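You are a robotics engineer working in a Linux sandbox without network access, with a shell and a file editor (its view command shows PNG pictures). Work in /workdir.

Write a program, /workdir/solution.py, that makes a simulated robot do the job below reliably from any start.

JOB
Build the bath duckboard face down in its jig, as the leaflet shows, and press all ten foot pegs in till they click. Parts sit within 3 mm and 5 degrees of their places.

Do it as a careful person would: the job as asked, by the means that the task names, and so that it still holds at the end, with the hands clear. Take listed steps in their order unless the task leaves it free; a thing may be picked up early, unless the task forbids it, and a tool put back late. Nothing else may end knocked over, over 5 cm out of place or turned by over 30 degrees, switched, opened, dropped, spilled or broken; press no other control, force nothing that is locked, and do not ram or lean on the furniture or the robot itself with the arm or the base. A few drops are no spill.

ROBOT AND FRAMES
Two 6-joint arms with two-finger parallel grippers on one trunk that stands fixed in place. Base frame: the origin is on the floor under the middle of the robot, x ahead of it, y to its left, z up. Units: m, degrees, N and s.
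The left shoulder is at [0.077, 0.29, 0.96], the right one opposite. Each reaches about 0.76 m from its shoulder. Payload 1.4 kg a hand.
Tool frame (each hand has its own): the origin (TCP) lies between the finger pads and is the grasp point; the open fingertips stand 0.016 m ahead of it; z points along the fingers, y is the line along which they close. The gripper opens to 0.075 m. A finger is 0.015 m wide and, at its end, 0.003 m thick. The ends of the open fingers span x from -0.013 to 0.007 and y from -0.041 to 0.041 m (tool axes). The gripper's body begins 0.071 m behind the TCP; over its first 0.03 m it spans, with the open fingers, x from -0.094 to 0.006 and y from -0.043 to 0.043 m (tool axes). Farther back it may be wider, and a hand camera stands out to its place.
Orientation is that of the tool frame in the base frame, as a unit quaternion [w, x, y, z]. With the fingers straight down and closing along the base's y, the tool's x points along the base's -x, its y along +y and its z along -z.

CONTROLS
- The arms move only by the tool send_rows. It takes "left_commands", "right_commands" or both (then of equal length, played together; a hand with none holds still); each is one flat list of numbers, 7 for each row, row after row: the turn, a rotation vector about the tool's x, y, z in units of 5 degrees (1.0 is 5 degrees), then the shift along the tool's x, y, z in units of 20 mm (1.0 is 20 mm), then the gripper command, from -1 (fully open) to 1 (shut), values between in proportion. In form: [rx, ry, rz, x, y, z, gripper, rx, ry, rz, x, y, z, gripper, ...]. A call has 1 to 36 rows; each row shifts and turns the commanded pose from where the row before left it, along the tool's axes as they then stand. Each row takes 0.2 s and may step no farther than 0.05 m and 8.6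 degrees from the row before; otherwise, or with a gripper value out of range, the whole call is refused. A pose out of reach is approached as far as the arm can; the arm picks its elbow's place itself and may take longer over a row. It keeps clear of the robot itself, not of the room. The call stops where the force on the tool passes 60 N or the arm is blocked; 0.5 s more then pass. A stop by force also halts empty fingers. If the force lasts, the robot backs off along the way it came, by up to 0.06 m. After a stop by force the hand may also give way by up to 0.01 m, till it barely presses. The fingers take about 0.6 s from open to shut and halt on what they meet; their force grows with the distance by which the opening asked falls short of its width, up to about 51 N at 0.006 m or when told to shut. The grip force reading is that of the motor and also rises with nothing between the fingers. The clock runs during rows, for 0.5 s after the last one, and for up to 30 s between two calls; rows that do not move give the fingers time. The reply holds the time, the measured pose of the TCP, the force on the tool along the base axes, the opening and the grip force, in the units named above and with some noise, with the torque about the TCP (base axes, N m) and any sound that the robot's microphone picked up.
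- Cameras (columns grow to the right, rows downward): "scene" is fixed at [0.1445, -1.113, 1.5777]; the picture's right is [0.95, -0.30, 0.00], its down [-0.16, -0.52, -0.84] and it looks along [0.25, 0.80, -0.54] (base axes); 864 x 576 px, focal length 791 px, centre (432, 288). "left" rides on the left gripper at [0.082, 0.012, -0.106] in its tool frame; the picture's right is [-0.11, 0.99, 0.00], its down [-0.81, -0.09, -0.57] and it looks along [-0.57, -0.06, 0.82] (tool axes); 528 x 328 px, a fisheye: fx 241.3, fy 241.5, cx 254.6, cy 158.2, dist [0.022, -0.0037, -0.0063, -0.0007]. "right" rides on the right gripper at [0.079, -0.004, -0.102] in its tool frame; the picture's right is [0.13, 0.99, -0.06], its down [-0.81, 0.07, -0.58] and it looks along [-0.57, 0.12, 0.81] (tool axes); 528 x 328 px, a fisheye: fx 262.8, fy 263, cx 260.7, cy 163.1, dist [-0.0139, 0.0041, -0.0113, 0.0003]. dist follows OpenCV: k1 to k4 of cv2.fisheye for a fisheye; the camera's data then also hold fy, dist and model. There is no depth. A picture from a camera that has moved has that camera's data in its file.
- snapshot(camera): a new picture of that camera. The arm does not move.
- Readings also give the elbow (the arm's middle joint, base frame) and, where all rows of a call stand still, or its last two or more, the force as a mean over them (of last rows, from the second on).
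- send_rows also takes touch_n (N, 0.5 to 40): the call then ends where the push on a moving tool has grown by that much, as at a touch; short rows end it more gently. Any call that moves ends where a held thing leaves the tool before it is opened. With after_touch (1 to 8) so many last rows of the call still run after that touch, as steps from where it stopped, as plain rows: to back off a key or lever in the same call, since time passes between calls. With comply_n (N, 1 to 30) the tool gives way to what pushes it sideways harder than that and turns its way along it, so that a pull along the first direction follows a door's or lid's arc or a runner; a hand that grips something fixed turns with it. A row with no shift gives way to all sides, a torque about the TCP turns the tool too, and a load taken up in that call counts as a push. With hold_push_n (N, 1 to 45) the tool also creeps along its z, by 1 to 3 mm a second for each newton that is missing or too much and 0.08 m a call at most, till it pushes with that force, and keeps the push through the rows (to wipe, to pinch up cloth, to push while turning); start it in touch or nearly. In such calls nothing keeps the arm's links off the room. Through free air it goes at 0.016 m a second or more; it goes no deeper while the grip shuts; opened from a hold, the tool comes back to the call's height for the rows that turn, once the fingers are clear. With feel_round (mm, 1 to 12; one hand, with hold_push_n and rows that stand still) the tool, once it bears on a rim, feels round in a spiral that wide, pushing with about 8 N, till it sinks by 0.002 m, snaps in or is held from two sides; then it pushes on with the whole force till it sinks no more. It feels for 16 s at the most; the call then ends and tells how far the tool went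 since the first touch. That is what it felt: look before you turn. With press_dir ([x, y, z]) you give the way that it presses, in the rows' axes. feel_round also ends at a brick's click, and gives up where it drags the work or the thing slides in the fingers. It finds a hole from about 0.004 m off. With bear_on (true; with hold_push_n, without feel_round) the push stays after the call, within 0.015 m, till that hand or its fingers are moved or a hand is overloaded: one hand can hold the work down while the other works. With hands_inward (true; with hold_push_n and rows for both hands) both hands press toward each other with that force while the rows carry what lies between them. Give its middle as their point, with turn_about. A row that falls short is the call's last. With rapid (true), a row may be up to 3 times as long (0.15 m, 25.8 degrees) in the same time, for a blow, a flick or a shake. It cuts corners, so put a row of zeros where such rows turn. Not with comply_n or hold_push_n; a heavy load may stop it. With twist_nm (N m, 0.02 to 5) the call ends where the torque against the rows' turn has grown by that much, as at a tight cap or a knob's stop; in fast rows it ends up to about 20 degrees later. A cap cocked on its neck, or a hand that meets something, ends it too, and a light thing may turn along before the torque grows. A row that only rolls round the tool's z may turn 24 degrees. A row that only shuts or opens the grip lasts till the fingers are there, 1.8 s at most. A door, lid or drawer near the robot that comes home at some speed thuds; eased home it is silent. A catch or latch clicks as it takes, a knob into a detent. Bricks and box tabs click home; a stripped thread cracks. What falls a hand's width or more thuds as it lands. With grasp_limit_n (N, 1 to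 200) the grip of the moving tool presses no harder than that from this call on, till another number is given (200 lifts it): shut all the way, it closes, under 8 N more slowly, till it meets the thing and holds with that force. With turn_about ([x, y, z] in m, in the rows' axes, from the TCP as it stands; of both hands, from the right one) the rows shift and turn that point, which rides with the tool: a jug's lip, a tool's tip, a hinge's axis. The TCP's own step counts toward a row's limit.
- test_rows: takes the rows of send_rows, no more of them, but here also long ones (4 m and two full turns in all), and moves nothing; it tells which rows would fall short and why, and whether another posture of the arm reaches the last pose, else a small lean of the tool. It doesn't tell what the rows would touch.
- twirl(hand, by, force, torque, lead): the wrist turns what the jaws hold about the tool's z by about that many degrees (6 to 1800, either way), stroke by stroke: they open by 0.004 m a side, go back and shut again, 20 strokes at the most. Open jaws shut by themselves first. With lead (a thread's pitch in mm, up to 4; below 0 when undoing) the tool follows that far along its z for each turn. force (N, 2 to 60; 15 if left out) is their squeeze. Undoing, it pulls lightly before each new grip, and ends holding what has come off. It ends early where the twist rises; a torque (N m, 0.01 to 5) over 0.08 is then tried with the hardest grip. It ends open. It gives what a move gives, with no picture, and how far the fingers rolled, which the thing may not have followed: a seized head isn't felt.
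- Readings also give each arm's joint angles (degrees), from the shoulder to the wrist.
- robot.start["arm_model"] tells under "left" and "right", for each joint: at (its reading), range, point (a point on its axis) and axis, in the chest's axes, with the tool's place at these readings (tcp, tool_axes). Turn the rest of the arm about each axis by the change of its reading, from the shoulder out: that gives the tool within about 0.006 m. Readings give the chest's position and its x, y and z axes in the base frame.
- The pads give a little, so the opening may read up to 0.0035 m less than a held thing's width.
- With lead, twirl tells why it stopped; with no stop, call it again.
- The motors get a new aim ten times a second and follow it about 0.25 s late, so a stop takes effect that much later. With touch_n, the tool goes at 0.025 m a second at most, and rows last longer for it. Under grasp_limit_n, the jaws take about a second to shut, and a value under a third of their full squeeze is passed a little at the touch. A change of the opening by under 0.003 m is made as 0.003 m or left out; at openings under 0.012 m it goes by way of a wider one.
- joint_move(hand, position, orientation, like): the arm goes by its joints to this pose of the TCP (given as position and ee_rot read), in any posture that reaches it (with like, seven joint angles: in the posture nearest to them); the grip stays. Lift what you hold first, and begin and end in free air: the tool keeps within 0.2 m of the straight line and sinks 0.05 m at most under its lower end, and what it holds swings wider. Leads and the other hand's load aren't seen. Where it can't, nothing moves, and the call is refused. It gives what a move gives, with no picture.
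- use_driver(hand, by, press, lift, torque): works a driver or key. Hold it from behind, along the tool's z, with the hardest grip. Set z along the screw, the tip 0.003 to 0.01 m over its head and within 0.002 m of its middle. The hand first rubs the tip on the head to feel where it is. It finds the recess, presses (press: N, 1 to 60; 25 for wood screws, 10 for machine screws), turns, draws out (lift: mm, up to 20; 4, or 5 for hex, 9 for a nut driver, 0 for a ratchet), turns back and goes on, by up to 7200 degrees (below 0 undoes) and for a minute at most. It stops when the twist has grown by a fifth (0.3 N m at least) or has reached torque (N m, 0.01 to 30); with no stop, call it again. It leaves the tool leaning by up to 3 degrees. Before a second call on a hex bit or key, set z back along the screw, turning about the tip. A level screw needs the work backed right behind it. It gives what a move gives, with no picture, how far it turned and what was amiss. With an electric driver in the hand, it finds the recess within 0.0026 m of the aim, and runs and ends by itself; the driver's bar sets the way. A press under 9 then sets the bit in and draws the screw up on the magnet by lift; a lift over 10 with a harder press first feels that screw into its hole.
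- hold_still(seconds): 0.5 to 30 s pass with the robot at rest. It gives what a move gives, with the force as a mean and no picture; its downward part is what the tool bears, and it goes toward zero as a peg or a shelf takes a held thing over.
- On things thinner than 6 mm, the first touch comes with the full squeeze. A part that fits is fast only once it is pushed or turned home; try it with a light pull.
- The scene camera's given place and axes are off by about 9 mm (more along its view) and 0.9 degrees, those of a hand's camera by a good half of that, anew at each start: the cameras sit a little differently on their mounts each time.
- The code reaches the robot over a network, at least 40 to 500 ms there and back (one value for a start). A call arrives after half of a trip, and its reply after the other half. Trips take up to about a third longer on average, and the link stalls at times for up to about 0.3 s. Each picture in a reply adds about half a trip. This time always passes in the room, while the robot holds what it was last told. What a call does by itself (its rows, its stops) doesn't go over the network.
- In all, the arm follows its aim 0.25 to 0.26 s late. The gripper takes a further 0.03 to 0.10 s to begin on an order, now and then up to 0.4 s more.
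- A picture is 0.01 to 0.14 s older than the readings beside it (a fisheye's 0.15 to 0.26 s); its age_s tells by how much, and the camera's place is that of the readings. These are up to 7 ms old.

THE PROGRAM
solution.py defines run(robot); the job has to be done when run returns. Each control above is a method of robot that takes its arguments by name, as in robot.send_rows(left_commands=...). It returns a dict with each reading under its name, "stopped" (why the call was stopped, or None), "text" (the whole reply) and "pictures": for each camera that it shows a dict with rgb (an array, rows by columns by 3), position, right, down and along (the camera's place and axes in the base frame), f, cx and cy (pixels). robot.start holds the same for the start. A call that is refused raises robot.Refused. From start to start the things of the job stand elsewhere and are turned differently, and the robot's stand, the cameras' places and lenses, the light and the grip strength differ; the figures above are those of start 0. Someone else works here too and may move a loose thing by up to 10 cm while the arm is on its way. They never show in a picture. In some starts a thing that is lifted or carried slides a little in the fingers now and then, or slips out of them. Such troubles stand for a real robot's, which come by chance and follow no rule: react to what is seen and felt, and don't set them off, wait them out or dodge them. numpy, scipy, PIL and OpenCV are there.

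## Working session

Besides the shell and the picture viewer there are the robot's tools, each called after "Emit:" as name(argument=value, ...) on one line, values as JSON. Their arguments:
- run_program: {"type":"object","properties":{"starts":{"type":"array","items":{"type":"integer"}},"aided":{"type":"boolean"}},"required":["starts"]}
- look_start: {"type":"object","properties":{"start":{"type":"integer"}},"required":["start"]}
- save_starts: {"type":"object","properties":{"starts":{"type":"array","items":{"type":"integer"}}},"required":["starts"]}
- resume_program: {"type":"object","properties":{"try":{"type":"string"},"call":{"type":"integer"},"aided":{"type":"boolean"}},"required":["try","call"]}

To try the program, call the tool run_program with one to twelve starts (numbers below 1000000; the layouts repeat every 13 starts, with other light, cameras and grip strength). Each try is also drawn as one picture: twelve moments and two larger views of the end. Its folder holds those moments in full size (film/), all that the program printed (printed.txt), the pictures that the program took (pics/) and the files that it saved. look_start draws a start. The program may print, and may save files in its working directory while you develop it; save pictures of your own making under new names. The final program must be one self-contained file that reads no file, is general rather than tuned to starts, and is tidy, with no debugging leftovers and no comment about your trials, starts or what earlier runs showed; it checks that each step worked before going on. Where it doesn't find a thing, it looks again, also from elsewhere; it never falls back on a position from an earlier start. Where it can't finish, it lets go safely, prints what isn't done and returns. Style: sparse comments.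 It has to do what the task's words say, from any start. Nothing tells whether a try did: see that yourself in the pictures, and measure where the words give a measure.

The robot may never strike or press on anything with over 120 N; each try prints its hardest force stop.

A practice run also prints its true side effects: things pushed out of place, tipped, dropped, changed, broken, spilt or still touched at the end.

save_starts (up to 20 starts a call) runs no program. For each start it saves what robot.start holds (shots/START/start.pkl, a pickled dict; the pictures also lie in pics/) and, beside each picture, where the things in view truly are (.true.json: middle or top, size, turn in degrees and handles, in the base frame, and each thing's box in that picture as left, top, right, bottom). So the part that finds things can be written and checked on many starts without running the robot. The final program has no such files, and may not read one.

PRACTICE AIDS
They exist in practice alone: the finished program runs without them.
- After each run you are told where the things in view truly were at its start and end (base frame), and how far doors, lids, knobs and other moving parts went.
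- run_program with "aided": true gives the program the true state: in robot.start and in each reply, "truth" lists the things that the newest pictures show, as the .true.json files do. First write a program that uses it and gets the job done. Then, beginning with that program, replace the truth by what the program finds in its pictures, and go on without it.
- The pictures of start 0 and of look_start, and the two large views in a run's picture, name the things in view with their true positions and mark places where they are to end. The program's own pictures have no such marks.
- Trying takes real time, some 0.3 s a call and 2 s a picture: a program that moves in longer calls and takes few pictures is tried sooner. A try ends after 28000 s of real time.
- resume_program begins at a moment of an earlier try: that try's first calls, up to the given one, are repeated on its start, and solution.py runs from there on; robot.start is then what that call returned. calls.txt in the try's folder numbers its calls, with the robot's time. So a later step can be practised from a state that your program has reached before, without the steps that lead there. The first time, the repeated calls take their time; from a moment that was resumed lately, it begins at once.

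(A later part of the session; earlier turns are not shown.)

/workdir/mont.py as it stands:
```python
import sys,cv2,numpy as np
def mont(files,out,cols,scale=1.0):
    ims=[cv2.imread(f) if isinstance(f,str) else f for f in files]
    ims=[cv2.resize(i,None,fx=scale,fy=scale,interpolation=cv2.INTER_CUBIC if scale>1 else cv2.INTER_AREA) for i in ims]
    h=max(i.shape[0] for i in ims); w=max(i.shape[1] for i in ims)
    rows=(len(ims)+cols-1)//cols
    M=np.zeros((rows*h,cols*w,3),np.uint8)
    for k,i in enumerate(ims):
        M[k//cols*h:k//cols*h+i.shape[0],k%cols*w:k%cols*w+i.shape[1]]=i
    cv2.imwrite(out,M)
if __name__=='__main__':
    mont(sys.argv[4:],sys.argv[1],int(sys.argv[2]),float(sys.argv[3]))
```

```bash
cd /workdir; ls runs/002_start5 runs/002_start5/pics | head -40; cut -c1-420 runs/002_start5/printed.txt
```

```text
runs/002_start5:
calls.txt
film
film.png
pics
printed.txt
solution.py

runs/002_start5/pics:
000_left.json
000_left.png
000_right.json
000_right.png
000_scene.json
000_scene.png
052_left.json
052_left.png
056_scene.json
056_scene.png
start 0.0 [0.3116, 0.2424, 1.0119] [0.005, 0.002, 1.0, -0.009] [-0.7, -0.2, 0.1] [10.6, 5.9, 0.0, 91.0, 82.3, 89.2, 10.4] 0.075 None ['scene', 'right', 'left'] 0.0
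zero 1.0 [0.3117, 0.2426, 1.0119] [0.005, 0.001, 1.0, -0.009] [0.3, -0.2, -0.5] [10.5, 5.9, 0.0, 91.0, 82.3, 89.1, 10.4] 0.075 None [] 0.5
zero 1.9 [0.3117, 0.2426, 1.0119] [0.005, 0.001, 1.0, -0.009] [-0.6, 0.0, 0.8] [10.5, 5.9, 0.0, 91.0, 82.3, 89.1, 10.4] 0.075 None [] 1.0
zero 2.9 [0.3117, 0.2426, 1.0119] [0.005, 0.001, 1.0, -0.009] [0.1, 0.0, 0.0] [10.5, 5.9, 0.0, 91.0, 82.3, 89.1, 10.4] 0.075 None [] 1.5
clock: 2.9
left_position: [0.3117, 0.2426, 1.0119]
left_ee_rot: [0.005, 0.001, 1.0, -0.009]
left_force: [0.1, 0.0, 0.0]
left_mean force: [0.02, -0.28, -0.09]
left_moment: [0.0, -0.02, 0.02]
left_grip_width: 0.075
left_gripper_force: 0.0
left_joint angles: [10.5, 5.9, 0.0, 91.0, 82.3, 89.1, 10.4]
left_elbow: [0.1069, 0.2909, 1.2228]
right_position: [0.2937, -0.4067, 0.9572]
right_ee_rot: [-0.009, 0.002, 1.0, -0.006]
right_force: [-0.2, 0.0, -0.2]
right_mean force: [0.07, -0.01, -0.14]
right_moment: [0.01, 0.02, 0.0]
right_grip_width: 0.075
right_gripper_force: 0.1
right_joint angles: [-20.5, 6.5, 0.0, 103.1, 71.1, 91.0, -20.3]
right_elbow: [0.1069, -0.3169, 1.2218]
left joints allow a turn about the tool's z of: [130.0, -110.0]
chest position: [-0.0001, 0.0001, 0.9599]
chest axes: [[1.0, 0.0, 0.0], [0.0, 1.0, 0.0], [0.0, 0.0, 1.0]]
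x+100 4.4 [0.4007, 0.2397, 1.012] [0.018, -0.001, 1.0, -0.011] [-9.1, 0.6, -5.2] [8.5, 25.6, 0.0, 65.4, 86.8, 89.2, 8.6] 0.075 None [] 2.2
zero 5.4 [0.4008, 0.2397, 1.012] [0.018, -0.001, 1.0, -0.011] [-6.3, -0.6, -3.3] [8.5, 25.6, 0.0, 65.4, 86.7, 89.2, 8.6] 0.075 None [] 2.7
zero 6.3 [0.4008, 0.2397, 1.012] [0.018, -0.001, 1.0, -0.011] [-6.3, 0.5, -3.0] [8.5, 25.6, 0.0, 65.4, 86.7, 89.2, 8.6] 0.075 None [] 3.4
z-60 7.5 [0.4007, 0.2398, 0.9509] [0.004, -0.001, 1.0, -0.008] [5.1, -1.9, 2.8] [8.5, 25.8, 0.0, 79.3, 74.4, 89.2, 8.6] 0.075 None [] 4.0
y+1 8.2 [0.4008, 0.2399, 0.9509] [0.004, -0.001, 1.0, -0.008] [3.6, -1.4, 1.7] [8.5, 25.8, 0.0, 79.3, 74.3, 89.2, 8.6] 0.075 None [] 4.3
y+1 9.0 [0.4007, 0.2412, 0.9508] [0.004, -0.002, 1.0, -0.008] [4.1, -2.6, 1.5] [8.3, 25.8, 0.0, 79.4, 74.3, 89.2, 8.5] 0.075 None [] 4.7
y+1 9.8 [0.4009, 0.2425, 0.9508] [0.004, -0.002, 1.0, -0.008] [4.7, -1.1, 2.2] [8.1, 25.8, 0.0, 79.4, 74.3, 89.2, 8.3] 0.075 None [] 5.1
y+1 10.5 [0.4009, 0.2438, 0.9509] [0.004, -0.002, 1.0, -0.008] [3.3, -1.3, 1.8] [7.9, 25.8, 0.0, 79.4, 74.3, 89.2, 8.2] 0.075 None [] 5.5
y+1 11.3 [0.4009, 0.2439, 0.9509] [0.003, -0.003, 1.0, -0.008] [4.5, -2.0, 2.5] [7.9, 25.8, 0.0, 79.4, 74.3, 89.2, 8.2] 0.075 None [] 6.1
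y+1 12.0 [0.4001, 0.2459, 0.9486] [0.002, -0.003, 1.0, -0.008] [5.6, -2.2, 2.4] [7.6, 25.8, 0.0, 80.0, 74.0, 89.2, 7.9] 0.075 None [] 6.5
y+1 12.8 [0.3999, 0.2459, 0.9487] [0.001, -0.003, 1.0, -0.008] [4.2, -1.0, 1.9] [7.6, 25.8, 0.0, 80.0, 74.0, 89.2, 7.9] 0.075 None [] 6.9
y+1 13.5 [0.3999, 0.2477, 0.9487] [0.001, -0.003, 1.0, -0.007] [4.5, -1.7, 0.7] [7.4, 25.8, 0.0, 80.0, 74.1, 89.2, 7.6] 0.075 None [] 7.3
y-1 14.3 [0.4, 0.2474, 0.9486] [0.001, -0.003, 1.0, -0.008] [4.8, -1.6, 2.1] [7.4, 25.8, 0.0, 80.0, 74.0, 89.2, 7.7] 0.075 None [] 7.7
y-1 15.0 [0.3999, 0.2468, 0.948] [0.0, -0.002, 1.0, -0.007] [1.5, -0.7, -0.6] [7.5, 25.8, 0.0, 80.1, 74.0, 89.2, 7.7] 0.075 None [] 8.1
y-1 15.8 [0.4002, 0.2463, 0.948] [0.001, -0.001, 1.0, -0.008] [3.1, -1.0, 0.8] [7.6, 25.8, 0.0, 80.1, 73.9, 89.2, 7.7] 0.075 None [] 8.5
y-1 16.5 [0.3998, 0.246, 0.9481] [0.0, -0.001, 1.0, -0.007] [-0.3, -0.1, -0.2] [7.6, 25.8, 0.0, 80.1, 74.0, 89.2, 7.7] 0.075 None [] 9.0
y-1 17.3 [0.4001, 0.2454, 0.948] [0.001, 0.0, 1.0, -0.008] [1.6, -0.3, -0.1] [7.7, 25.8, 0.0, 80.1, 73.9, 89.2, 7.8] 0.075 None [] 9.6
y-1 18.1 [0.4, 0.2453, 0.948] [0.001, 0.0, 1.0, -0.008] [0.9, 1.6, -0.6] [7.7, 25.8, 0.0, 80.1, 73.9, 89.2, 7.8] 0.075 None [] 10.0
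y-1 18.8 [0.3997, 0.2444, 0.9483] [0.001, 0.001, 1.0, -0.008] [1.4, 0.9, -0.3] [7.9, 25.8, 0.0, 80.0, 73.9, 89.2, 7.8] 0.075 None [] 10.4
y-1 19.6 [0.3997, 0.2444, 0.9483] [0.001, 0.001, 1.0, -0.008] [1.2, 0.8, -0.6] [7.9, 25.8, 0.0, 80.0, 73.9, 89.2, 7.8] 0.075 None [] 10.7
y-1 20.3 [0.3999, 0.2435, 0.9482] [0.001, 0.002, 1.0, -0.008] [1.9, 0.2, -0.3] [8.0, 25.8, 0.0, 80.0, 73.9, 89.2, 7.8] 0.075 None [] 11.1
y-1 21.1 [0.3995, 0.242, 0.9481] [0.001, 0.002, 1.0, -0.008] [1.2, 1.0, -0.2] [8.3, 25.8, 0.0, 80.0, 73.9, 89.2, 8.1] 0.075 None [] 11.5
z+2 21.9 [0.3991, 0.2422, 0.9481] [0.0, 0.002, 1.0, -0.007] [-3.4, 0.6, -2.4] [8.3, 25.8, 0.0, 80.0, 74.1, 89.2, 8.0] 0.075 None [] 12.0
z+2 22.6 [0.4009, 0.2418, 0.9503] [0.003, 0.002, 1.0, -0.008] [-2.6, 1.8, -2.3] [8.3, 25.8, 0.0, 79.5, 74.2, 89.2, 8.1] 0.075 None [] 12.4
z+2 23.4 [0.4015, 0.2417, 0.9514] [0.004, 0.002, 1.0, -0.008] [1.7, 1.1, -2.3] [8.3, 25.8, 0.0, 79.3, 74.3, 89.2, 8.1] 0.075 None [] 12.8
z+2 24.1 [0.4009, 0.2417, 0.9525] [0.003, 0.002, 1.0, -0.008] [-0.2, 1.1, -3.1] [8.3, 25.8, 0.0, 79.0, 74.7, 89.2, 8.1] 0.075 None [] 13.2
z+2 24.9 [0.401, 0.2419, 0.9544] [0.003, 0.002, 1.0, -0.008] [-0.9, 0.1, -2.8] [8.3, 25.8, 0.0, 78.6, 75.1, 89.2, 8.1] 0.075 None [] 13.5
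z+2 25.6 [0.4007, 0.2418, 0.9558] [0.003, 0.002, 1.0, -0.008] [-0.5, 0.7, -2.8] [8.3, 25.8, 0.0, 78.3, 75.5, 89.2, 8.1] 0.075 None [] 13.9
z+2 26.4 [0.4006, 0.2418, 0.9579] [0.003, 0.002, 1.0, -0.008] [-1.5, 0.8, -3.6] [8.3, 25.8, 0.0, 77.8, 76.0, 89.2, 8.1] 0.075 None [] 14.3
z+2 27.1 [0.4009, 0.2418, 0.9592] [0.003, 0.002, 1.0, -0.008] [-1.6, -0.7, -2.3] [8.3, 25.8, 0.0, 77.5, 76.2, 89.2, 8.1] 0.075 None [] 14.8
z+2 27.9 [0.4007, 0.2419, 0.9623] [0.003, 0.002, 1.0, -0.008] [-1.3, 0.7, -2.8] [8.3, 25.8, 0.0, 76.8, 76.9, 89.2, 8.1] 0.075 None [] 15.2
z+2 28.6 [0.4009, 0.2417, 0.9642] [0.003, 0.002, 1.0, -0.008] [-0.4, 1.2, -2.5] [8.3, 25.8, 0.0, 76.4, 77.3, 89.2, 8.1] 0.075 None [] 15.6
x-1 29.4 [0.4009, 0.2417, 0.9643] [0.003, 0.002, 1.0, -0.008] [0.3, 0.7, -2.0] [8.3, 25.8, 0.0, 76.4, 77.3, 89.2, 8.1] 0.075 None [] 15.9
x-1 30.1 [0.4009, 0.2416, 0.9643] [0.003, 0.002, 1.0, -0.008] [0.7, 0.2, -2.7] [8.3, 25.8, 0.0, 76.4, 77.3, 89.2, 8.1] 0.075 None [] 16.3
x-1 30.9 [0.4012, 0.2417, 0.965] [0.006, 0.002, 1.0, -0.008] [6.4, 0.5, 0.6] [8.3, 25.6, 0.0, 76.4, 77.2, 89.2, 8.1] 0.075 None [] 16.7
x-1 31.6 [0.4008, 0.2409, 0.9669] [0.008, 0.002, 1.0, -0.009] [6.3, -0.8, 1.8] [8.4, 25.4, 0.0, 76.3, 77.3, 89.2, 8.2] 0.075 None [] 17.1
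x-1 32.4 [0.4008, 0.2409, 0.9667] [0.008, 0.002, 1.0, -0.009] [6.2, -0.6, 1.3] [8.4, 25.4, 0.0, 76.4, 77.3, 89.2, 8.2] 0.075 None [] 17.6
x-1 33.2 [0.3989, 0.2409, 0.9666] [0.006, 0.002, 1.0, -0.009] [7.4, -0.7, 2.5] [8.4, 25.0, 0.0, 76.9, 77.2, 89.2, 8.2] 0.075 None [] 18.0
x-1 33.9 [0.3973, 0.2406, 0.9669] [0.006, 0.002, 1.0, -0.009] [11.6, 1.2, 3.3] [8.5, 24.7, 0.0, 77.2, 77.2, 89.2, 8.3] 0.075 None [] 18.4
x-1 34.7 [0.3968, 0.2404, 0.9668] [0.005, 0.002, 1.0, -0.008] [6.0, 0.3, 2.4] [8.6, 24.7, 0.0, 77.3, 77.3, 89.2, 8.4] 0.075 None [] 18.8
x-1 35.4 [0.3952, 0.2403, 0.9671] [0.004, 0.002, 1.0, -0.008] [5.8, -1.1, 1.7] [8.6, 24.4, 0.0, 77.7, 77.3, 89.2, 8.4] 0.075 None [] 19.2
x-1 36.2 [0.3938, 0.2407, 0.9667] [0.003, 0.002, 1.0, -0.008] [6.4, -0.9, 2.5] [8.6, 24.2, 0.0, 78.1, 77.2, 89.2, 8.4] 0.075 None [] 19.6
dict_keys(['stopped', 'text', 'taken', 'truth', 'pictures'])
taken
{'position': array([0.3142, 0.2488, 1.0668]), 'right': array([ 0.1451,  0.989 , -0.0266]), 'down': array([ 0.8239, -0.1059,  0.5567]), 'along': array([ 0.5478, -0.1027, -0.8303]), 'f': 259.7, 'cx': 269.7, 'cy': 160.8, 'fy': 259.9, 'dist': array([ 0.0129, -0.0015, -0.0095, -0.001 ]), 'model': 'fisheye', 'age_s': 0.208}
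[{'name': 'duckboard jig', 'centre': [0.504, 0.227, 0.757], 'size': [0.254, 0.226, 0.029], 'yaw': -66.0, 'tilt': 0, 'foot_top_z': [0.743, 0.772]}, {'name': 'cypress slat', 'centre': [0.444, 0.397, 0.749], 'size': [0.226, 0.03, 0.013], 'yaw': -171.0, 'tilt': 0, 'foot_top_z': [0.743, 0.756]}, {'name': 'cypress slat', 'centre': [0.423, 0.451, 0.749], 'size': [0.226, 0.03, 0.013], 'yaw': -166.0, 'tilt': 0, 'foot_top_z': 
{'stopped': None, 'text': 'left hand would fall short: row 1 (row 1: joint 4 at its end (1 is at the shoulder); short by 0.231 m and 0.0 degrees; no clear posture reaches the last pose from here)', 'left hand would fall short': 'row 1 (row 1: joint 4 at its end (1 is at the shoulder); short by 0.231 m and 0.0 degrees; no clear posture reaches the last pose from here)', 'truth': [{'name': 'duckboard jig', 'centre': [0
hold 46.8 [0.3936, 0.2407, 0.9666] [0.003, 0.002, 1.0, -0.008] [5.9, 0.0, 1.2] [8.6, 24.2, 0.0, 78.1, 77.3, 89.2, 8.4] 0.075 None [] 24.9
25.592754125595093
```

```bash
cd /workdir; cat > t2.py <<'E'
import pickle,numpy as np
np.set_printoptions(precision=4,suppress=True,linewidth=150)
for s in [0,3,5,8,12]:
    d=pickle.load(open(f'shots/{s}/start.pkl','rb'))
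    for h in ['left','right']:
        m=d['arm_model'][h]; P=np.array(m['point']);A=np.array(m['axis']);T=np.array(m['tcp']);R=np.array(m['tool_axes']);q=np.radians(m['at'])
        a=-q[0] if h=='left' else q[0]
        u=np.array([np.cos(a),np.sin(a),0]); n=np.array([-np.sin(a),np.cos(a),0]);Z=np.array([0,0,1.])
        ph=q[1]+q[3]+q[4]; dd=np.sin(ph)*u+np.cos(ph)*Z
        v=P[4]-P[3]
        L4=(P[5]-P[4])@dd
        W=P[4]+L4*dd
        print(h,P[0],(P[1]-P[0])@u,np.linalg.norm(P[3]-P[1]).round(4),np.linalg.norm(v).round(4),np.degrees(np.arctan2(v@u,v[2])-q[1]-q[3]).round(2),L4.round(4),((P[5]-P[4])@n).round(4),R@(T-W),R@(P[6]-W),R@A[6],m['at'][5], (R[2]@n).round(4))
        c=d['pictures'][h]; Rt=R
        print('    cam',Rt@(c['position']-T-[0,0,0.96]),Rt@c['along'],c['f'],c['cx'],c['cy'],c['dist'])
E
python3 t2.py
```

```text
left [ 0.06    0.3    -0.0409] 0.020014241693133757 0.264 0.2523 -13.77 0.074 0.0 [0.0441 0.     0.1663] [-0.     -0.      0.0353] [-0.  0. -1.] 89.92 -0.0014
    cam [ 0.0818  0.0126 -0.1053] [-0.5705 -0.0607  0.819 ] 241.3 254.6 158.2 [ 0.022  -0.0037 -0.0063 -0.0007]
right [ 0.06   -0.3    -0.0409] 0.01997518921473108 0.264 0.2523 -13.77 0.074 -0.0 [ 0.044  -0.      0.1663] [ 0.     -0.      0.0353] [ 0.0001 -0.      1.    ] 90.77 -0.0134
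    cam [ 0.0791 -0.003  -0.1023] [-0.5664  0.1226  0.8149] 262.8 260.7 163.1 [-0.0139  0.0041 -0.0113  0.0003]
left [ 0.06    0.3    -0.0409] 0.020000235510784982 0.264 0.2522 -13.78 0.074 0.0001 [0.044  0.0001 0.1664] [0.     0.     0.0353] [-0.      0.     -1.0001] 91.22 0.0213
    cam [ 0.0787  0.0028 -0.1026] [-0.6597 -0.1162  0.7424] 255.8 273.8 173.8 [-0.0021  0.0048 -0.0106 -0.    ]
right [ 0.06   -0.3    -0.0409] 0.020006076413637584 0.264 0.2522 -13.76 0.074 -0.0 [ 0.044  -0.      0.1663] [-0.     -0.0001  0.0353] [0. 0. 1.] 89.87 0.0023
    cam [ 0.084  -0.0044 -0.1022] [-0.6354  0.0658  0.7694] 260.0 275.4 156.4 [ 0.006   0.0089 -0.0064 -0.    ]
left [ 0.06    0.3    -0.0409] 0.02004444060978306 0.264 0.2522 -13.76 0.074 0.0 [ 0.044  -0.      0.1662] [-0.0001 -0.      0.0353] [-0. -0. -1.] 89.15 -0.0148
    cam [ 0.0786  0.0062 -0.1004] [-0.5432 -0.0873  0.8351] 259.7 269.7 160.8 [ 0.0129 -0.0015 -0.0095 -0.001 ]
right [ 0.06   -0.3    -0.0409] 0.019967217659047225 0.264 0.2522 -13.76 0.074 -0.0 [ 0.044  -0.0001  0.1662] [-0.     -0.      0.0353] [-0.      0.      1.0001] 90.98 -0.0171
    cam [ 0.0788 -0.0073 -0.1013] [-0.5952  0.0329  0.8029] 242.4 260.7 165.8 [ 0.028   0.0056 -0.0129 -0.0007]
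left [ 0.06    0.3    -0.0409] 0.019945911162055154 0.264 0.2522 -13.76 0.074 0.0 [0.044  0.     0.1663] [-0.0001  0.0001  0.0353] [-0.0001 -0.     -1.    ] 89.36 -0.0112
    cam [ 0.0773  0.0141 -0.1051] [-0.6632 -0.0948  0.7424] 247.7 270.6 168.8 [ 0.0064  0.0104 -0.0082 -0.001 ]
right [ 0.06   -0.3    -0.0409] 0.020033930968275673 0.264 0.2523 -13.74 0.0739 -0.0001 [ 0.044  -0.0001  0.1663] [ 0.     -0.0001  0.0353] [-0.0001 -0.      0.9999] 89.26 0.0128
    cam [ 0.087  -0.0097 -0.1041] [-0.6628  0.1055  0.7414] 255.4 277.3 157.1 [-0.0341 -0.0054 -0.0096  0.0005]
left [ 0.06    0.3    -0.0409] 0.02001222299252873 0.264 0.2523 -13.75 0.0739 0.0 [0.044  0.0001 0.1664] [-0.      0.0001  0.0354] [ 0. -0. -1.] 90.59 0.0102
    cam [ 0.0799  0.0119 -0.1056] [-0.653   0.0065  0.7573] 231.1 270.7 166.3 [ 0.0135  0.0122 -0.008  -0.0002]
right [ 0.06   -0.3    -0.0409] 0.020028125857117336 0.264 0.2522 -13.77 0.074 -0.0001 [ 0.044  -0.0001  0.1663] [-0.     -0.      0.0353] [-0.     -0.      0.9999] 89.32 0.0119
    cam [ 0.0808 -0.0038 -0.106 ] [-0.5669  0.0423  0.8227] 238.0 266.5 167.1 [ 0.0016  0.0069 -0.0123  0.0008]
```

```bash
cd /workdir; mkdir -p src; cat > src/kin.py <<'E'
import numpy as np
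import cv2
from scipy import ndimage, optimize
from scipy.spatial.transform import Rotation

UP = np.array([0.0, 0.0, 1.0])
DEG = np.pi / 180
BASES = {"left": np.array([0.06, 0.3, 0.96]), "right": np.array([0.06, -0.3, 0.96])}
SHOULDER, UPPER, FORE, WRIST, CRANK = 0.02, 0.264, 0.25224, 0.074, -13.76 * DEG
TOOL = np.array([0.044, 0.0, 0.1663])
LOWEST = np.array([-140, -80, 20, -87, -85, -116]) * DEG
HIGHEST = np.array([140, 116, 170, 87, 85, 116]) * DEG


def unit(v):
    return v / np.linalg.norm(v, axis=-1, keepdims=True)


def rot(vector):
    return cv2.Rodrigues(np.asarray(vector, float))[0]


def rotvec(matrix):
    return Rotation.from_matrix(matrix).as_rotvec()


def wrap(angle, period=2 * np.pi):
    return (angle + period / 2) % period - period / 2


def heading(yaw):
    return np.array([np.cos(yaw), np.sin(yaw), 0.0])


def pose(R, p):
    T = np.eye(4)
    T[:3, :3], T[:3, 3] = R, p
    return T


def inv(T):
    return pose(T[:3, :3].T, -T[:3, :3].T @ T[:3, 3])


def apply(T, points):
    return np.asarray(points) @ T[:3, :3].T + T[:3, 3]


def nudge(six):
    return pose(rot(six[:3]), six[3:6])


def tool_axes(yaw, tilt=0.0, lean=0.0):
    """Fingers down, then tilted ahead about their closing line, then leant to the left."""
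    return rot([0, 0, yaw]) @ rot([lean, 0, 0]) @ rot([0, -tilt, 0]) @ np.diag([-1.0, 1.0, -1.0])


def forward(side, q):
    out = heading(q[0])
    ray = lambda angle: np.sin(angle) * out + np.cos(angle) * UP
    pitch = q[1] + q[2] + q[3]
    wrist = BASES[side] + SHOULDER * out + UPPER * ray(q[1]) + FORE * ray(q[1] + q[2] + CRANK) + WRIST * ray(pitch)
    R = rot([0, 0, q[0]]) @ rot([0, pitch, 0]) @ rot([-q[4], 0, 0]) @ rot([0, 0, q[5]])
    return pose(R, wrist + R @ TOOL)


def inverse(side, T, limits=True):
    """Joint angles for a tool pose, or None."""
    R = T[:3, :3]
    wrist = T[:3, 3] - R @ TOOL - BASES[side]
    yaw = np.arctan2(wrist[1], wrist[0])
    local = rot([0, 0, -yaw]) @ R
    pitch = np.arctan2(local[0, 2], local[2, 2]) % (2 * np.pi)
    r = np.hypot(wrist[0], wrist[1]) - SHOULDER - WRIST * np.sin(pitch)
    z = wrist[2] - WRIST * np.cos(pitch)
    cosine = (r * r + z * z - UPPER ** 2 - FORE ** 2) / (2 * UPPER * FORE)
    if limits and abs(cosine) > 1:
        return None
    bend = np.arccos(np.clip(cosine, -1, 1))
    lift = np.arctan2(r, z) - np.arctan2(FORE * np.sin(bend), UPPER + FORE * np.cos(bend))
    q = np.array([yaw, lift, bend - CRANK, pitch - lift - bend + CRANK,
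                  np.arcsin(local[1, 2]), np.arctan2(local[1, 0], local[1, 1])])
    if limits and (np.any(q < LOWEST) or np.any(q > HIGHEST)):
        return None
    return q
E
cat > src/x_probe.py <<'E'
import pickle, time
class Arm:
    def __init__(s, robot, side):
        s.robot, s.side = robot, side
        m = robot.start['arm_model'][side]
        s.cmd = pose(Rotation.from_matrix(np.array(m['tool_axes']).T).as_matrix(), np.array(m['tcp']) + [0, 0, 0.96])
        s.grip = -1; s.r = robot.start
    def meas(s):
        q = s.r[s.side + '_ee_rot']
        return pose(Rotation.from_quat([q[1], q[2], q[3], q[0]]).as_matrix(), s.r[s.side + '_position'])
    def rows(s, Ts, **kw):
        rows = []
        for T in Ts:
            D = inv(s.cmd) @ T
            rows += list(rotvec(D[:3, :3]) / (5 * DEG)) + list(D[:3, 3] / 0.02) + [s.grip]
            s.cmd = T
        s.r = s.robot.send_rows(**{s.side + '_commands': [float(x) for x in rows]}, **kw)
        LOG.append(dict(kind='move', side=s.side, cmd=s.cmd.copy(), meas=s.meas(), r=s.r, kw=kw))
        if s.r['stopped']: print('STOP', s.r['stopped'])
        return s.r
    def go(s, T, step=0.03, still=3, **kw):
        D = inv(s.cmd) @ T; w = rotvec(D[:3, :3])
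        n = int(max(1, np.ceil(np.linalg.norm(D[:3, 3]) / step), np.ceil(np.linalg.norm(w) / (7 * DEG))))
        return s.rows([s.cmd @ pose(rot(w * k / n), D[:3, 3] * k / n) for k in range(1, n + 1)] + [T] * still, **kw)
    def snap(s, cam=None):
        cam = cam or s.side
        r = s.robot.snapshot(camera=cam)
        LOG.append(dict(kind='pic', cam=cam, side=s.side, cmd=s.cmd.copy(), meas=s.meas(), r=s.r, pic=r['pictures'][cam], truth=r.get('truth')))
LOG = []
def run(robot):
    try: probe(robot)
    finally: pickle.dump(dict(start=robot.start, log=LOG), open('log.pkl', 'wb'))
E
cat > src/x1.py <<'E'
def probe(robot):
    L = Arm(robot, 'left')
    jig = np.array(robot.start['truth'][0]['centre'])
    for g in (1, 0, -1):
        L.grip = g; L.rows([L.cmd] * 4); L.snap()
    rng = np.random.default_rng(1)
    for dx, dy, z, yaw, tilt in [(-.05,0,.2,0,0),(0,0,.15,0,5),(.0,0,.1,0,5),(0,0,.06,0,10),(0,-.05,.12,-66,0),(0,-.08,.08,-66,-10),(0.03,-.08,.05,-66,0),(0,.06,.1,80,0),(-.03,.08,.08,45,0),(-.03,-.04,.08,-40,0),(.08,0,.09,0,25),(-.08,0,.06,0,0),(-.1,0,.15,0,-15),(-.05,-.15,.12,-40,0),(0,-.3,.12,-45,30),(-.05,.2,.12,20,5)]:
        T = pose(tool_axes(yaw * DEG, tilt * DEG), jig + [dx, dy, z])
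        q = inverse('left', T)
        if q is None: print('no', dx, dy, z, yaw, tilt); continue
        L.go(T); L.snap()
        print(np.round(q / DEG, 1), np.round((inverse('left', L.meas(), False) - q) / DEG, 2), L.r['left_joint angles'], L.r['left_mean force'])
E
cat src/kin.py src/x_probe.py src/x1.py > solution.py
```

```text
(no output)
```

Emit:
run_program(starts=[5], aided=true)

```text
start 5: the program ran to its end; ended at 44 s after 34 calls; force stops 0; side effects: none; picture: runs/003_start5/film.png
truly, at the start (base frame, m): duckboard jig middle [0.504, 0.227, 0.757], turned -66.0 degrees; cypress slat middle [0.444, 0.397, 0.749], turned -171.0 degrees; cypress slat middle [0.423, 0.451, 0.749], turned -166.0 degrees; cypress slat middle [0.416, 0.497, 0.749], turned 16.0 degrees; cypress slat middle [0.389, 0.568, 0.749], turned -165.0 degrees; cypress slat middle [0.395, 0.618, 0.749], turned -164.0 degrees; notched batten middle [0.324, 0.06, 0.744], turned -174.0 degrees; notched batten middle [0.531, -0.008, 0.751], turned 102.0 degrees; foot peg middle [0.439, -0.076, 0.761], turned -31.0 degrees; foot peg middle [0.452, -0.127, 0.761], turned -54.0 degrees; foot peg middle [0.459, -0.158, 0.761], turned -19.0 degrees; foot peg middle [0.498, -0.052, 0.762], turned 39.0 degrees; foot peg middle [0.509, -0.095, 0.762], turned -16.0 degrees; foot peg middle [0.525, -0.158, 0.761], turned 144.0 degrees; foot peg middle [0.646, -0.032, 0.751], turned -106.0 degrees; foot peg middle [0.651, -0.105, 0.751], turned 157.0 degrees
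truly, at the end (base frame, m): duckboard jig middle [0.504, 0.227, 0.757], turned -66.0 degrees; cypress slat middle [0.444, 0.397, 0.749], turned -171.0 degrees; cypress slat middle [0.423, 0.451, 0.749], turned -166.0 degrees; cypress slat middle [0.416, 0.497, 0.749], turned 16.0 degrees; cypress slat middle [0.389, 0.568, 0.749], turned -165.0 degrees; cypress slat middle [0.395, 0.618, 0.749], turned -164.0 degrees; notched batten middle [0.324, 0.06, 0.744], turned -174.0 degrees; notched batten middle [0.531, -0.008, 0.751], turned 102.0 degrees; foot peg middle [0.439, -0.076, 0.761], turned -31.0 degrees; foot peg middle [0.452, -0.127, 0.761], turned -54.0 degrees; foot peg middle [0.459, -0.158, 0.761], turned -19.0 degrees; foot peg middle [0.498, -0.052, 0.762], turned 39.0 degrees; foot peg middle [0.509, -0.095, 0.762], turned -16.0 degrees; foot peg middle [0.525, -0.158, 0.761], turned 144.0 degrees; foot peg middle [0.646, -0.032, 0.751], turned -106.0 degrees; foot peg middle [0.651, -0.105, 0.751], turned 157.0 degrees
[-9.5 41.5 53.2 85.3  0.  -9.5] [-0.31 -0.59  0.26 -0.8  -0.5  -0.43] [9.8, 40.9, 0.0, 53.4, 84.5, 89.5, 9.8] [-9.6, 1.03, -3.97]
[-8.8 49.6 49.8 75.6  0.8 -8.7] [-0.22 -0.3  -0.37  0.79 -0.46 -0.35] [9.0, 49.2, 0.0, 49.7, 76.3, 90.3, 9.2] [-4.76, 0.41, -0.51]
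[-8.8 49.9 60.6 64.5  0.8 -8.7] [-0.21 -0.26 -0.67  1.05 -0.46 -0.35] [9.0, 49.7, 0.0, 59.9, 65.6, 90.3, 9.1] [1.71, -0.41, 0.92]
[-9.  46.7 75.4 48.   1.6 -8.9] [-0.01  1.25 -0.62  0.96 -0.35 -0.29] [9.1, 47.9, 0.0, 74.8, 48.9, 91.3, 9.2] [9.04, -1.58, -1.3]
[-19.5  55.6  46.4  78.1   0.   46.5] [ 0.35 -0.57  0.16 -0.4  -0.07 -0.56] [19.1, 55.2, 0.0, 46.2, 77.9, 89.9, -46.0] [-11.52, 4.06, -2.24]
no 0 -0.08 0.08 -66 -10
no 0.03 -0.08 0.05 -66 0
[  3.8  44.6  70.7  64.7   0.  -76.2] [-0.19  1.41 -0.66  0.55  0.04  0.36] [-3.7, 46.1, 0.0, 70.0, 65.2, 90.0, 75.7] [10.3, 0.43, 0.11]
[  4.9  44.4  75.7  59.8   0.  -40.1] [-0.07  1.2  -1.14  1.14 -0.02 -0.1 ] [-4.8, 45.6, 0.0, 74.6, 61.0, 90.1, 40.3] [4.38, -0.39, 0.03]
[-17.5  50.1  65.5  64.4   0.   22.5] [ 0.18 -0.61  0.43 -0.5  -0.14 -0.41] [17.3, 49.5, 0.0, 66.0, 63.8, 89.9, -22.1] [-8.95, 2.71, -0.57]
[-8.4 49.4 65.4 40.4  3.5 -7.6] [-0.41 -0.27 -0.15  1.15 -0.32  0.32] [8.8, 49.2, 0.0, 65.1, 41.7, 93.1, 7.3] [-8.2, 1.1, -0.13]
[-10.1  39.1  90.   51.    0.  -10.1] [ 0.11  1.19 -0.01 -0.88  0.41  0.22] [10.1, 40.3, 0.0, 90.0, 50.1, 90.4, 9.9] [4.97, -0.17, -1.76]
[-9.6 44.  64.8 86.  -2.5 -9.3] [-0.2  -0.74  0.8  -0.84  0.53 -0.4 ] [9.8, 43.2, 0.0, 65.6, 85.1, 88.0, 9.7] [-7.43, 1.25, -1.29]
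[-30.4  58.2  41.3  80.4   0.    9.6] [ 0.19 -0.81  0.68 -0.32 -0.5  -0.55] [30.3, 57.4, 0.0, 42.1, 80.0, 89.6, -8.9] [-10.59, 6.07, -1.8]
[-39.6  58.9  42.3  48.8  -2.7   4.7] [ 0.3  -0.73  1.34 -0.18  0.35  0.26] [39.3, 58.3, 0.0, 43.4, 48.9, 87.7, -5.0] [-1.11, 1.36, -0.46]
[18.  39.6 74.  61.4  0.2 -2. ] [ 0.04 -0.96  1.13 -1.14 -0.56  0.18] [-18.0, 38.7, 0.0, 75.0, 60.4, 89.7, 2.0] [-5.19, -1.64, -0.5]
```

```bash
cd /workdir; python3 mont.py v/a.png 4 0.95 $(ls runs/003_start5/pics/*_left.png | tail -n +2 | grep -v xx | awk 'NR!=3')
```

```text
(no output)
```

View /workdir/v/a.png

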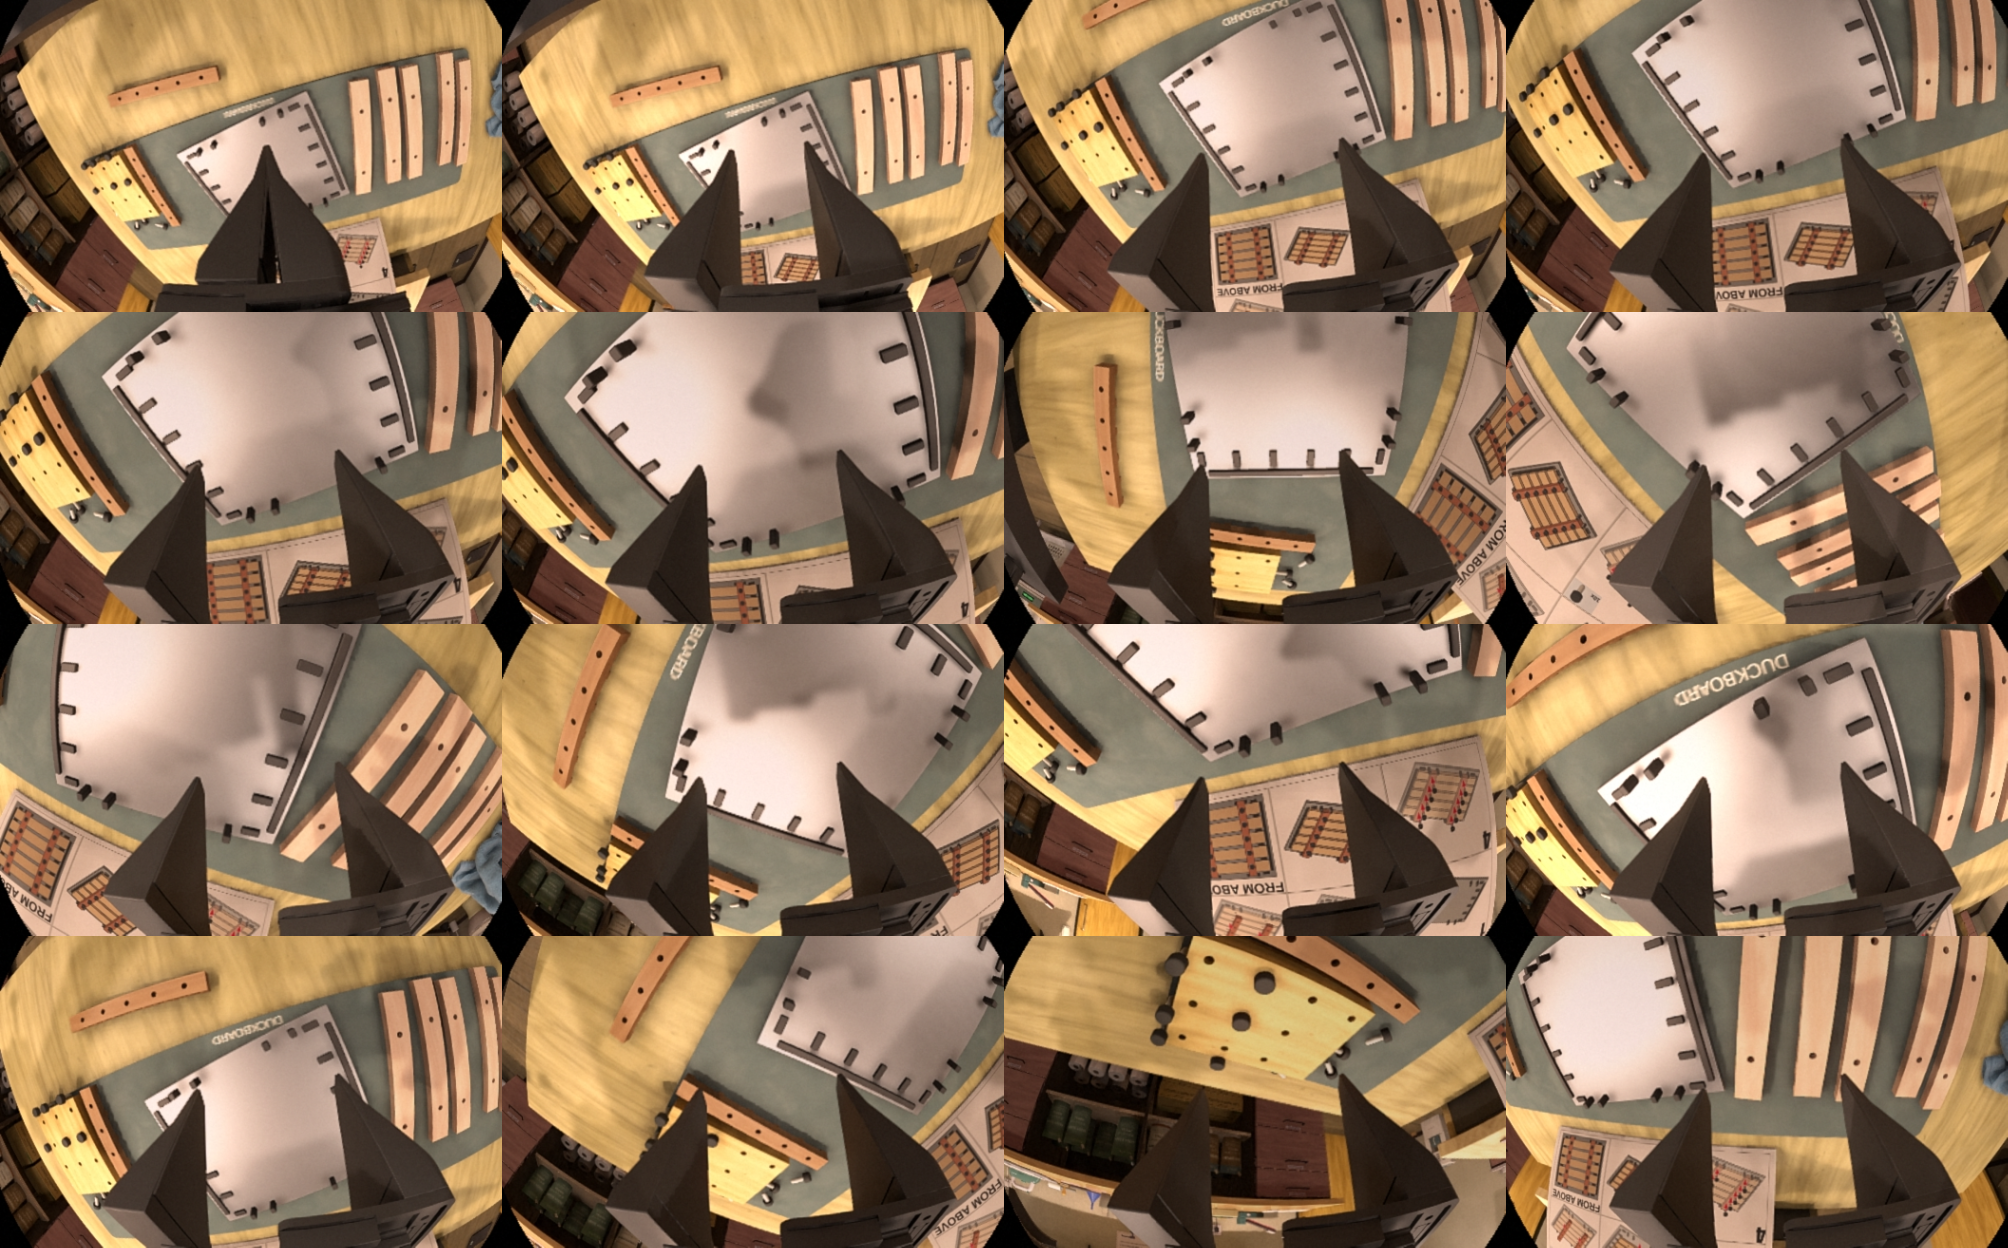

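```bash
cd /workdir; cat > src/cam.py <<'E'


class View:
    """A picture with its lens; T is the camera's pose in the room."""

    def __init__(self, picture):
        self.rgb = np.asarray(picture["rgb"], np.float32)
        axes = np.array([picture[k] for k in ("right", "down", "along")], float).T
        self.given = pose(Rotation.from_matrix(axes).as_matrix(), picture["position"])
        self.T = self.given.copy()
        self.focal = np.array([picture["f"], picture.get("fy", picture["f"])], float)
        self.centre = np.array([picture["cx"], picture["cy"]], float) - 0.5
        self.dist = np.asarray(picture["dist"], float) if picture.get("model") == "fisheye" else None
        self.usable = np.ones(self.rgb.shape[:2], bool)

    def bend(self, angle):
        a2, k = angle * angle, self.dist
        return angle * (1 + a2 * (k[0] + a2 * (k[1] + a2 * (k[2] + a2 * k[3]))))

    def pixels(self, local):
        """Pixels of points given in the camera's own frame."""
        if self.dist is None:
            return local[..., :2] / np.maximum(local[..., 2:], 1e-3) * self.focal + self.centre
        radius = np.maximum(np.hypot(local[..., 0], local[..., 1]), 1e-9)
        angle = np.arctan2(radius, local[..., 2])
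        bent = self.bend(np.minimum(angle, 1.25)) + 3 * np.maximum(angle - 1.25, 0)
        return local[..., :2] * (bent / radius)[..., None] * self.focal + self.centre

    def project(self, points):
        return self.pixels(apply(inv(self.T), points))

    def local_rays(self, uv):
        xy = (np.asarray(uv, float) - self.centre) / self.focal
        if self.dist is None:
            return unit(np.concatenate([xy, np.ones_like(xy[..., :1])], -1))
        bent = np.maximum(np.linalg.norm(xy, axis=-1, keepdims=True), 1e-9)
        table = np.linspace(0, 1.35, 700)
        angle = np.interp(bent, np.maximum.accumulate(self.bend(table)), table)
        return np.concatenate([xy / bent * np.sin(angle), np.cos(angle)], -1)

    def on_level(self, uv, z):
        rays = self.local_rays(uv) @ self.T[:3, :3].T
        return self.T[:3, 3] + rays * (z - self.T[2, 3]) / np.minimum(rays[..., 2:], -1e-3)
E
cat > dev.py <<'E'
import pickle,json,glob,sys,os
for f in ['kin','cam']:
    exec(open(f'/workdir/src/{f}.py').read())
from mont import mont
np.set_printoptions(precision=4,suppress=True,linewidth=170)
def truth(s):
    th={}
    for c in ['scene','left','right']:
        for t in json.load(open(f'/workdir/shots/{s}/pics/000_{c}.true.json'))['things']: th[(t['name'],tuple(t['centre']))]=t
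    return list(th.values())
def start(s): return pickle.load(open(f'/workdir/shots/{s}/start.pkl','rb'))
def bgr(a): return np.ascontiguousarray(np.clip(a,0,255).astype(np.uint8)[...,::-1])
E
cat > t3.py <<'E'
from dev import *
ims=[]
for s,corn in [(1,[(274,227.5),(386.5,172),(456,291),(338,351)]),(5,[(369.3,261.7),(488.5,211),(585.3,307),(455,371.7)])]:
    v=View(start(s)['pictures']['scene'])
    j=[t for t in truth(s) if 'jig' in t['name']][0]
    sc=j['size'][0]/0.27
    T=pose(rot([0,0,j['yaw']*DEG]),j['centre'][:2]+[j['foot_top_z'][0]+0.004])
    C=np.array([[-.135,-.12,0],[.135,-.12,0],[.135,.12,0],[-.135,.12,0]])
    uv=v.project(apply(T,C*sc)); corn=np.array(corn)
    corn=corn[[np.argmin(np.linalg.norm(corn-p,axis=1)) for p in uv]]
    print(uv-corn)
    H=cv2.getPerspectiveTransform(np.float32(corn),np.float32(C[:,:2]*3000+450))
    im=cv2.warpPerspective(bgr(v.rgb),H,(900,900),flags=cv2.INTER_CUBIC)
    for k in range(-140,141,20):
        cv2.line(im,(450+3*k,0),(450+3*k,900),(0,255,0),1);cv2.line(im,(0,450+3*k),(900,450+3*k),(0,255,0),1)
    ims.append(im)
mont(ims,'v/a.png',2)
E
python3 t3.py
```

```text
[[ 1.665  -1.7482]
 [ 4.2753 -0.1094]
 [ 6.1872 -0.153 ]
 [ 5.3805 -0.9885]]
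[[-10.6963  -4.1587]
 [-11.9282  -2.4485]
 [ -9.74     0.1515]
 [ -7.6698  -1.5504]]
```

View /workdir/v/a.png

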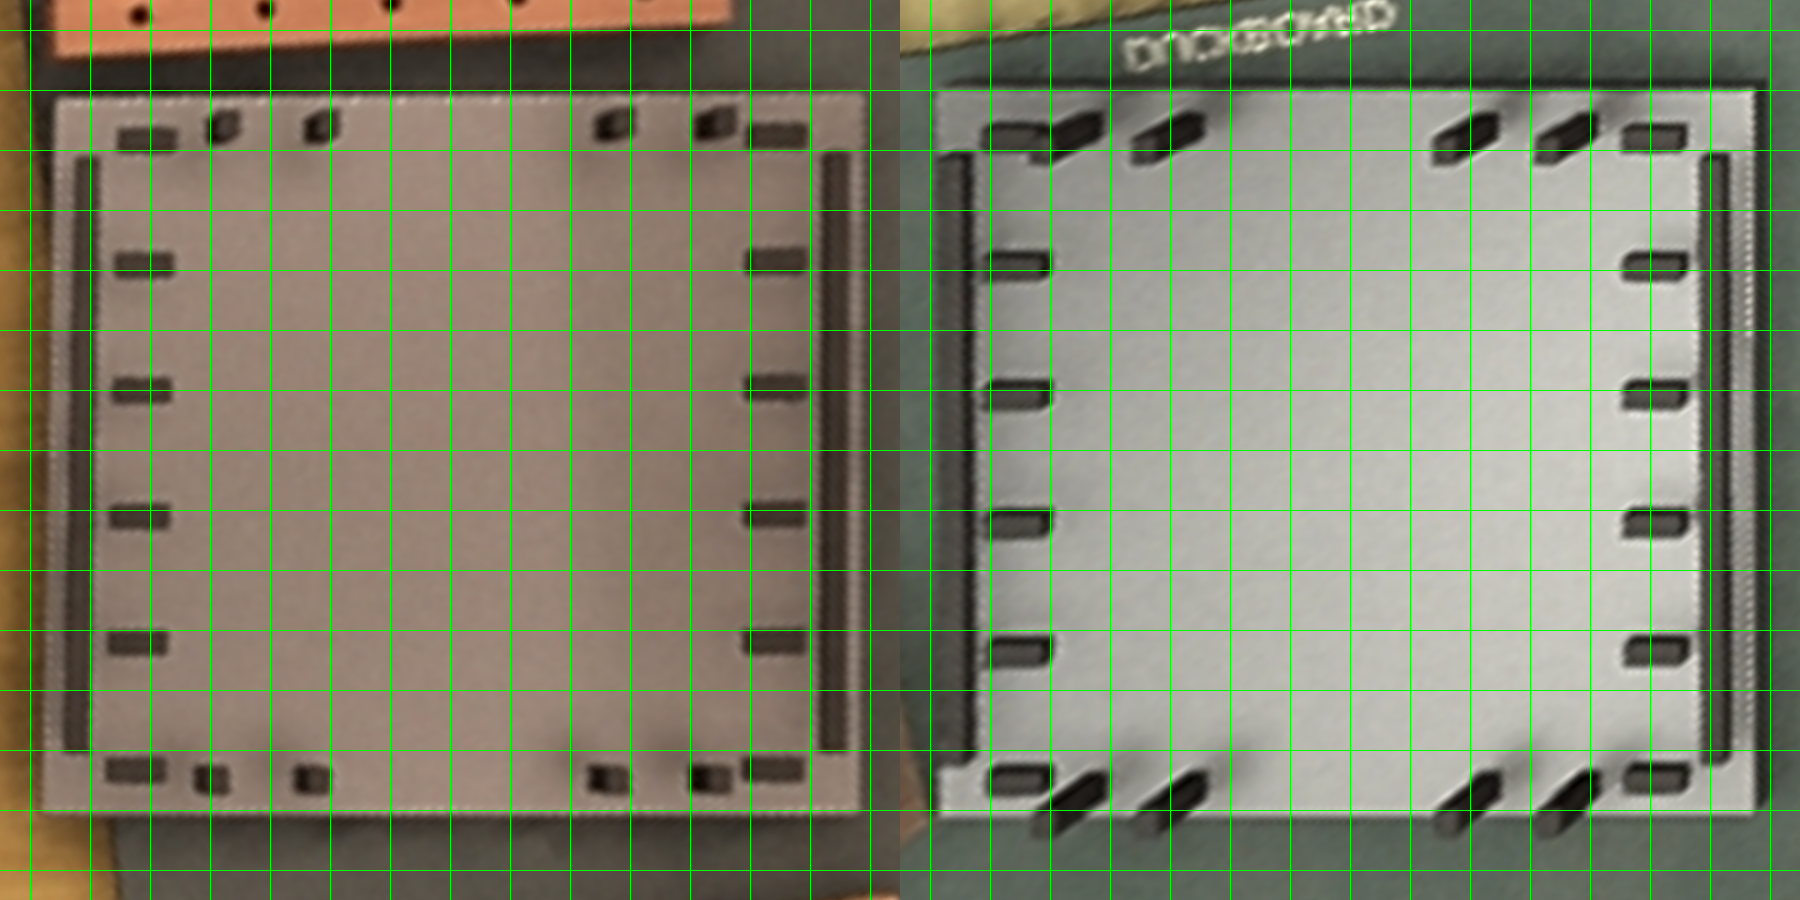

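Emit:
look_start(start=1)

```text
clock: 0.0
left_position: [0.2901, 0.4173, 0.9573]
left_ee_rot: [-0.008, -0.003, 1.0, 0.01]
left_force: [-0.5, -0.5, 0.4]
left_moment: [0.04, 0.0, 0.01]
left_grip_width: 0.0749
left_gripper_force: 0.1
left_joint angles: [-22.5, 6.3, 0.0, 103.3, 70.8, 91.3, -22.1]
left_elbow: [0.1052, 0.3191, 1.2221]
right_position: [0.2765, -0.5788, 0.9601]
right_ee_rot: [0.007, 0.002, 1.0, -0.007]
right_force: [-0.7, -0.7, 1.1]
right_moment: [-0.03, -0.04, 0.0]
right_grip_width: 0.0749
right_gripper_force: 0.0
right_joint angles: [-47.0, 23.4, 0.0, 80.7, 74.9, 90.0, -46.8]
right_elbow: [0.145, -0.391, 1.2019]
chest position: [0.0, -0.0001, 0.9601]
chest axes: [[1.0, 0.0, 0.0], [0.0, 1.0, 0.0], [0.0, 0.0, 1.0]]
pictures: runs/004_start1/pics/000_scene.png, runs/004_start1/pics/000_right.png, runs/004_start1/pics/000_left.png
```

Emit:
save_starts(starts=[1000,2001,3002,40003,50004,600005,700006,800007,900008,123456,654321,999999])

```text
shots/1000: start.pkl, pics/000_scene.true.json, pics/000_right.true.json, pics/000_left.true.json
shots/2001: start.pkl, pics/000_scene.true.json, pics/000_right.true.json, pics/000_left.true.json
shots/3002: start.pkl, pics/000_scene.true.json, pics/000_right.true.json, pics/000_left.true.json
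shots/40003: start.pkl, pics/000_scene.true.json, pics/000_right.true.json, pics/000_left.true.json
shots/50004: start.pkl, pics/000_scene.true.json, pics/000_right.true.json, pics/000_left.true.json
shots/600005: start.pkl, pics/000_scene.true.json, pics/000_right.true.json, pics/000_left.true.json
shots/700006: start.pkl, pics/000_scene.true.json, pics/000_right.true.json, pics/000_left.true.json
shots/800007: start.pkl, pics/000_scene.true.json, pics/000_right.true.json, pics/000_left.true.json
shots/900008: start.pkl, pics/000_scene.true.json, pics/000_right.true.json, pics/000_left.true.json
shots/123456: start.pkl, pics/000_scene.true.json, pics/000_right.true.json, pics/000_left.true.json
shots/654321: start.pkl, pics/000_scene.true.json, pics/000_right.true.json, pics/000_left.true.json
shots/999999: start.pkl, pics/000_scene.true.json, pics/000_right.true.json, pics/000_left.true.json
```

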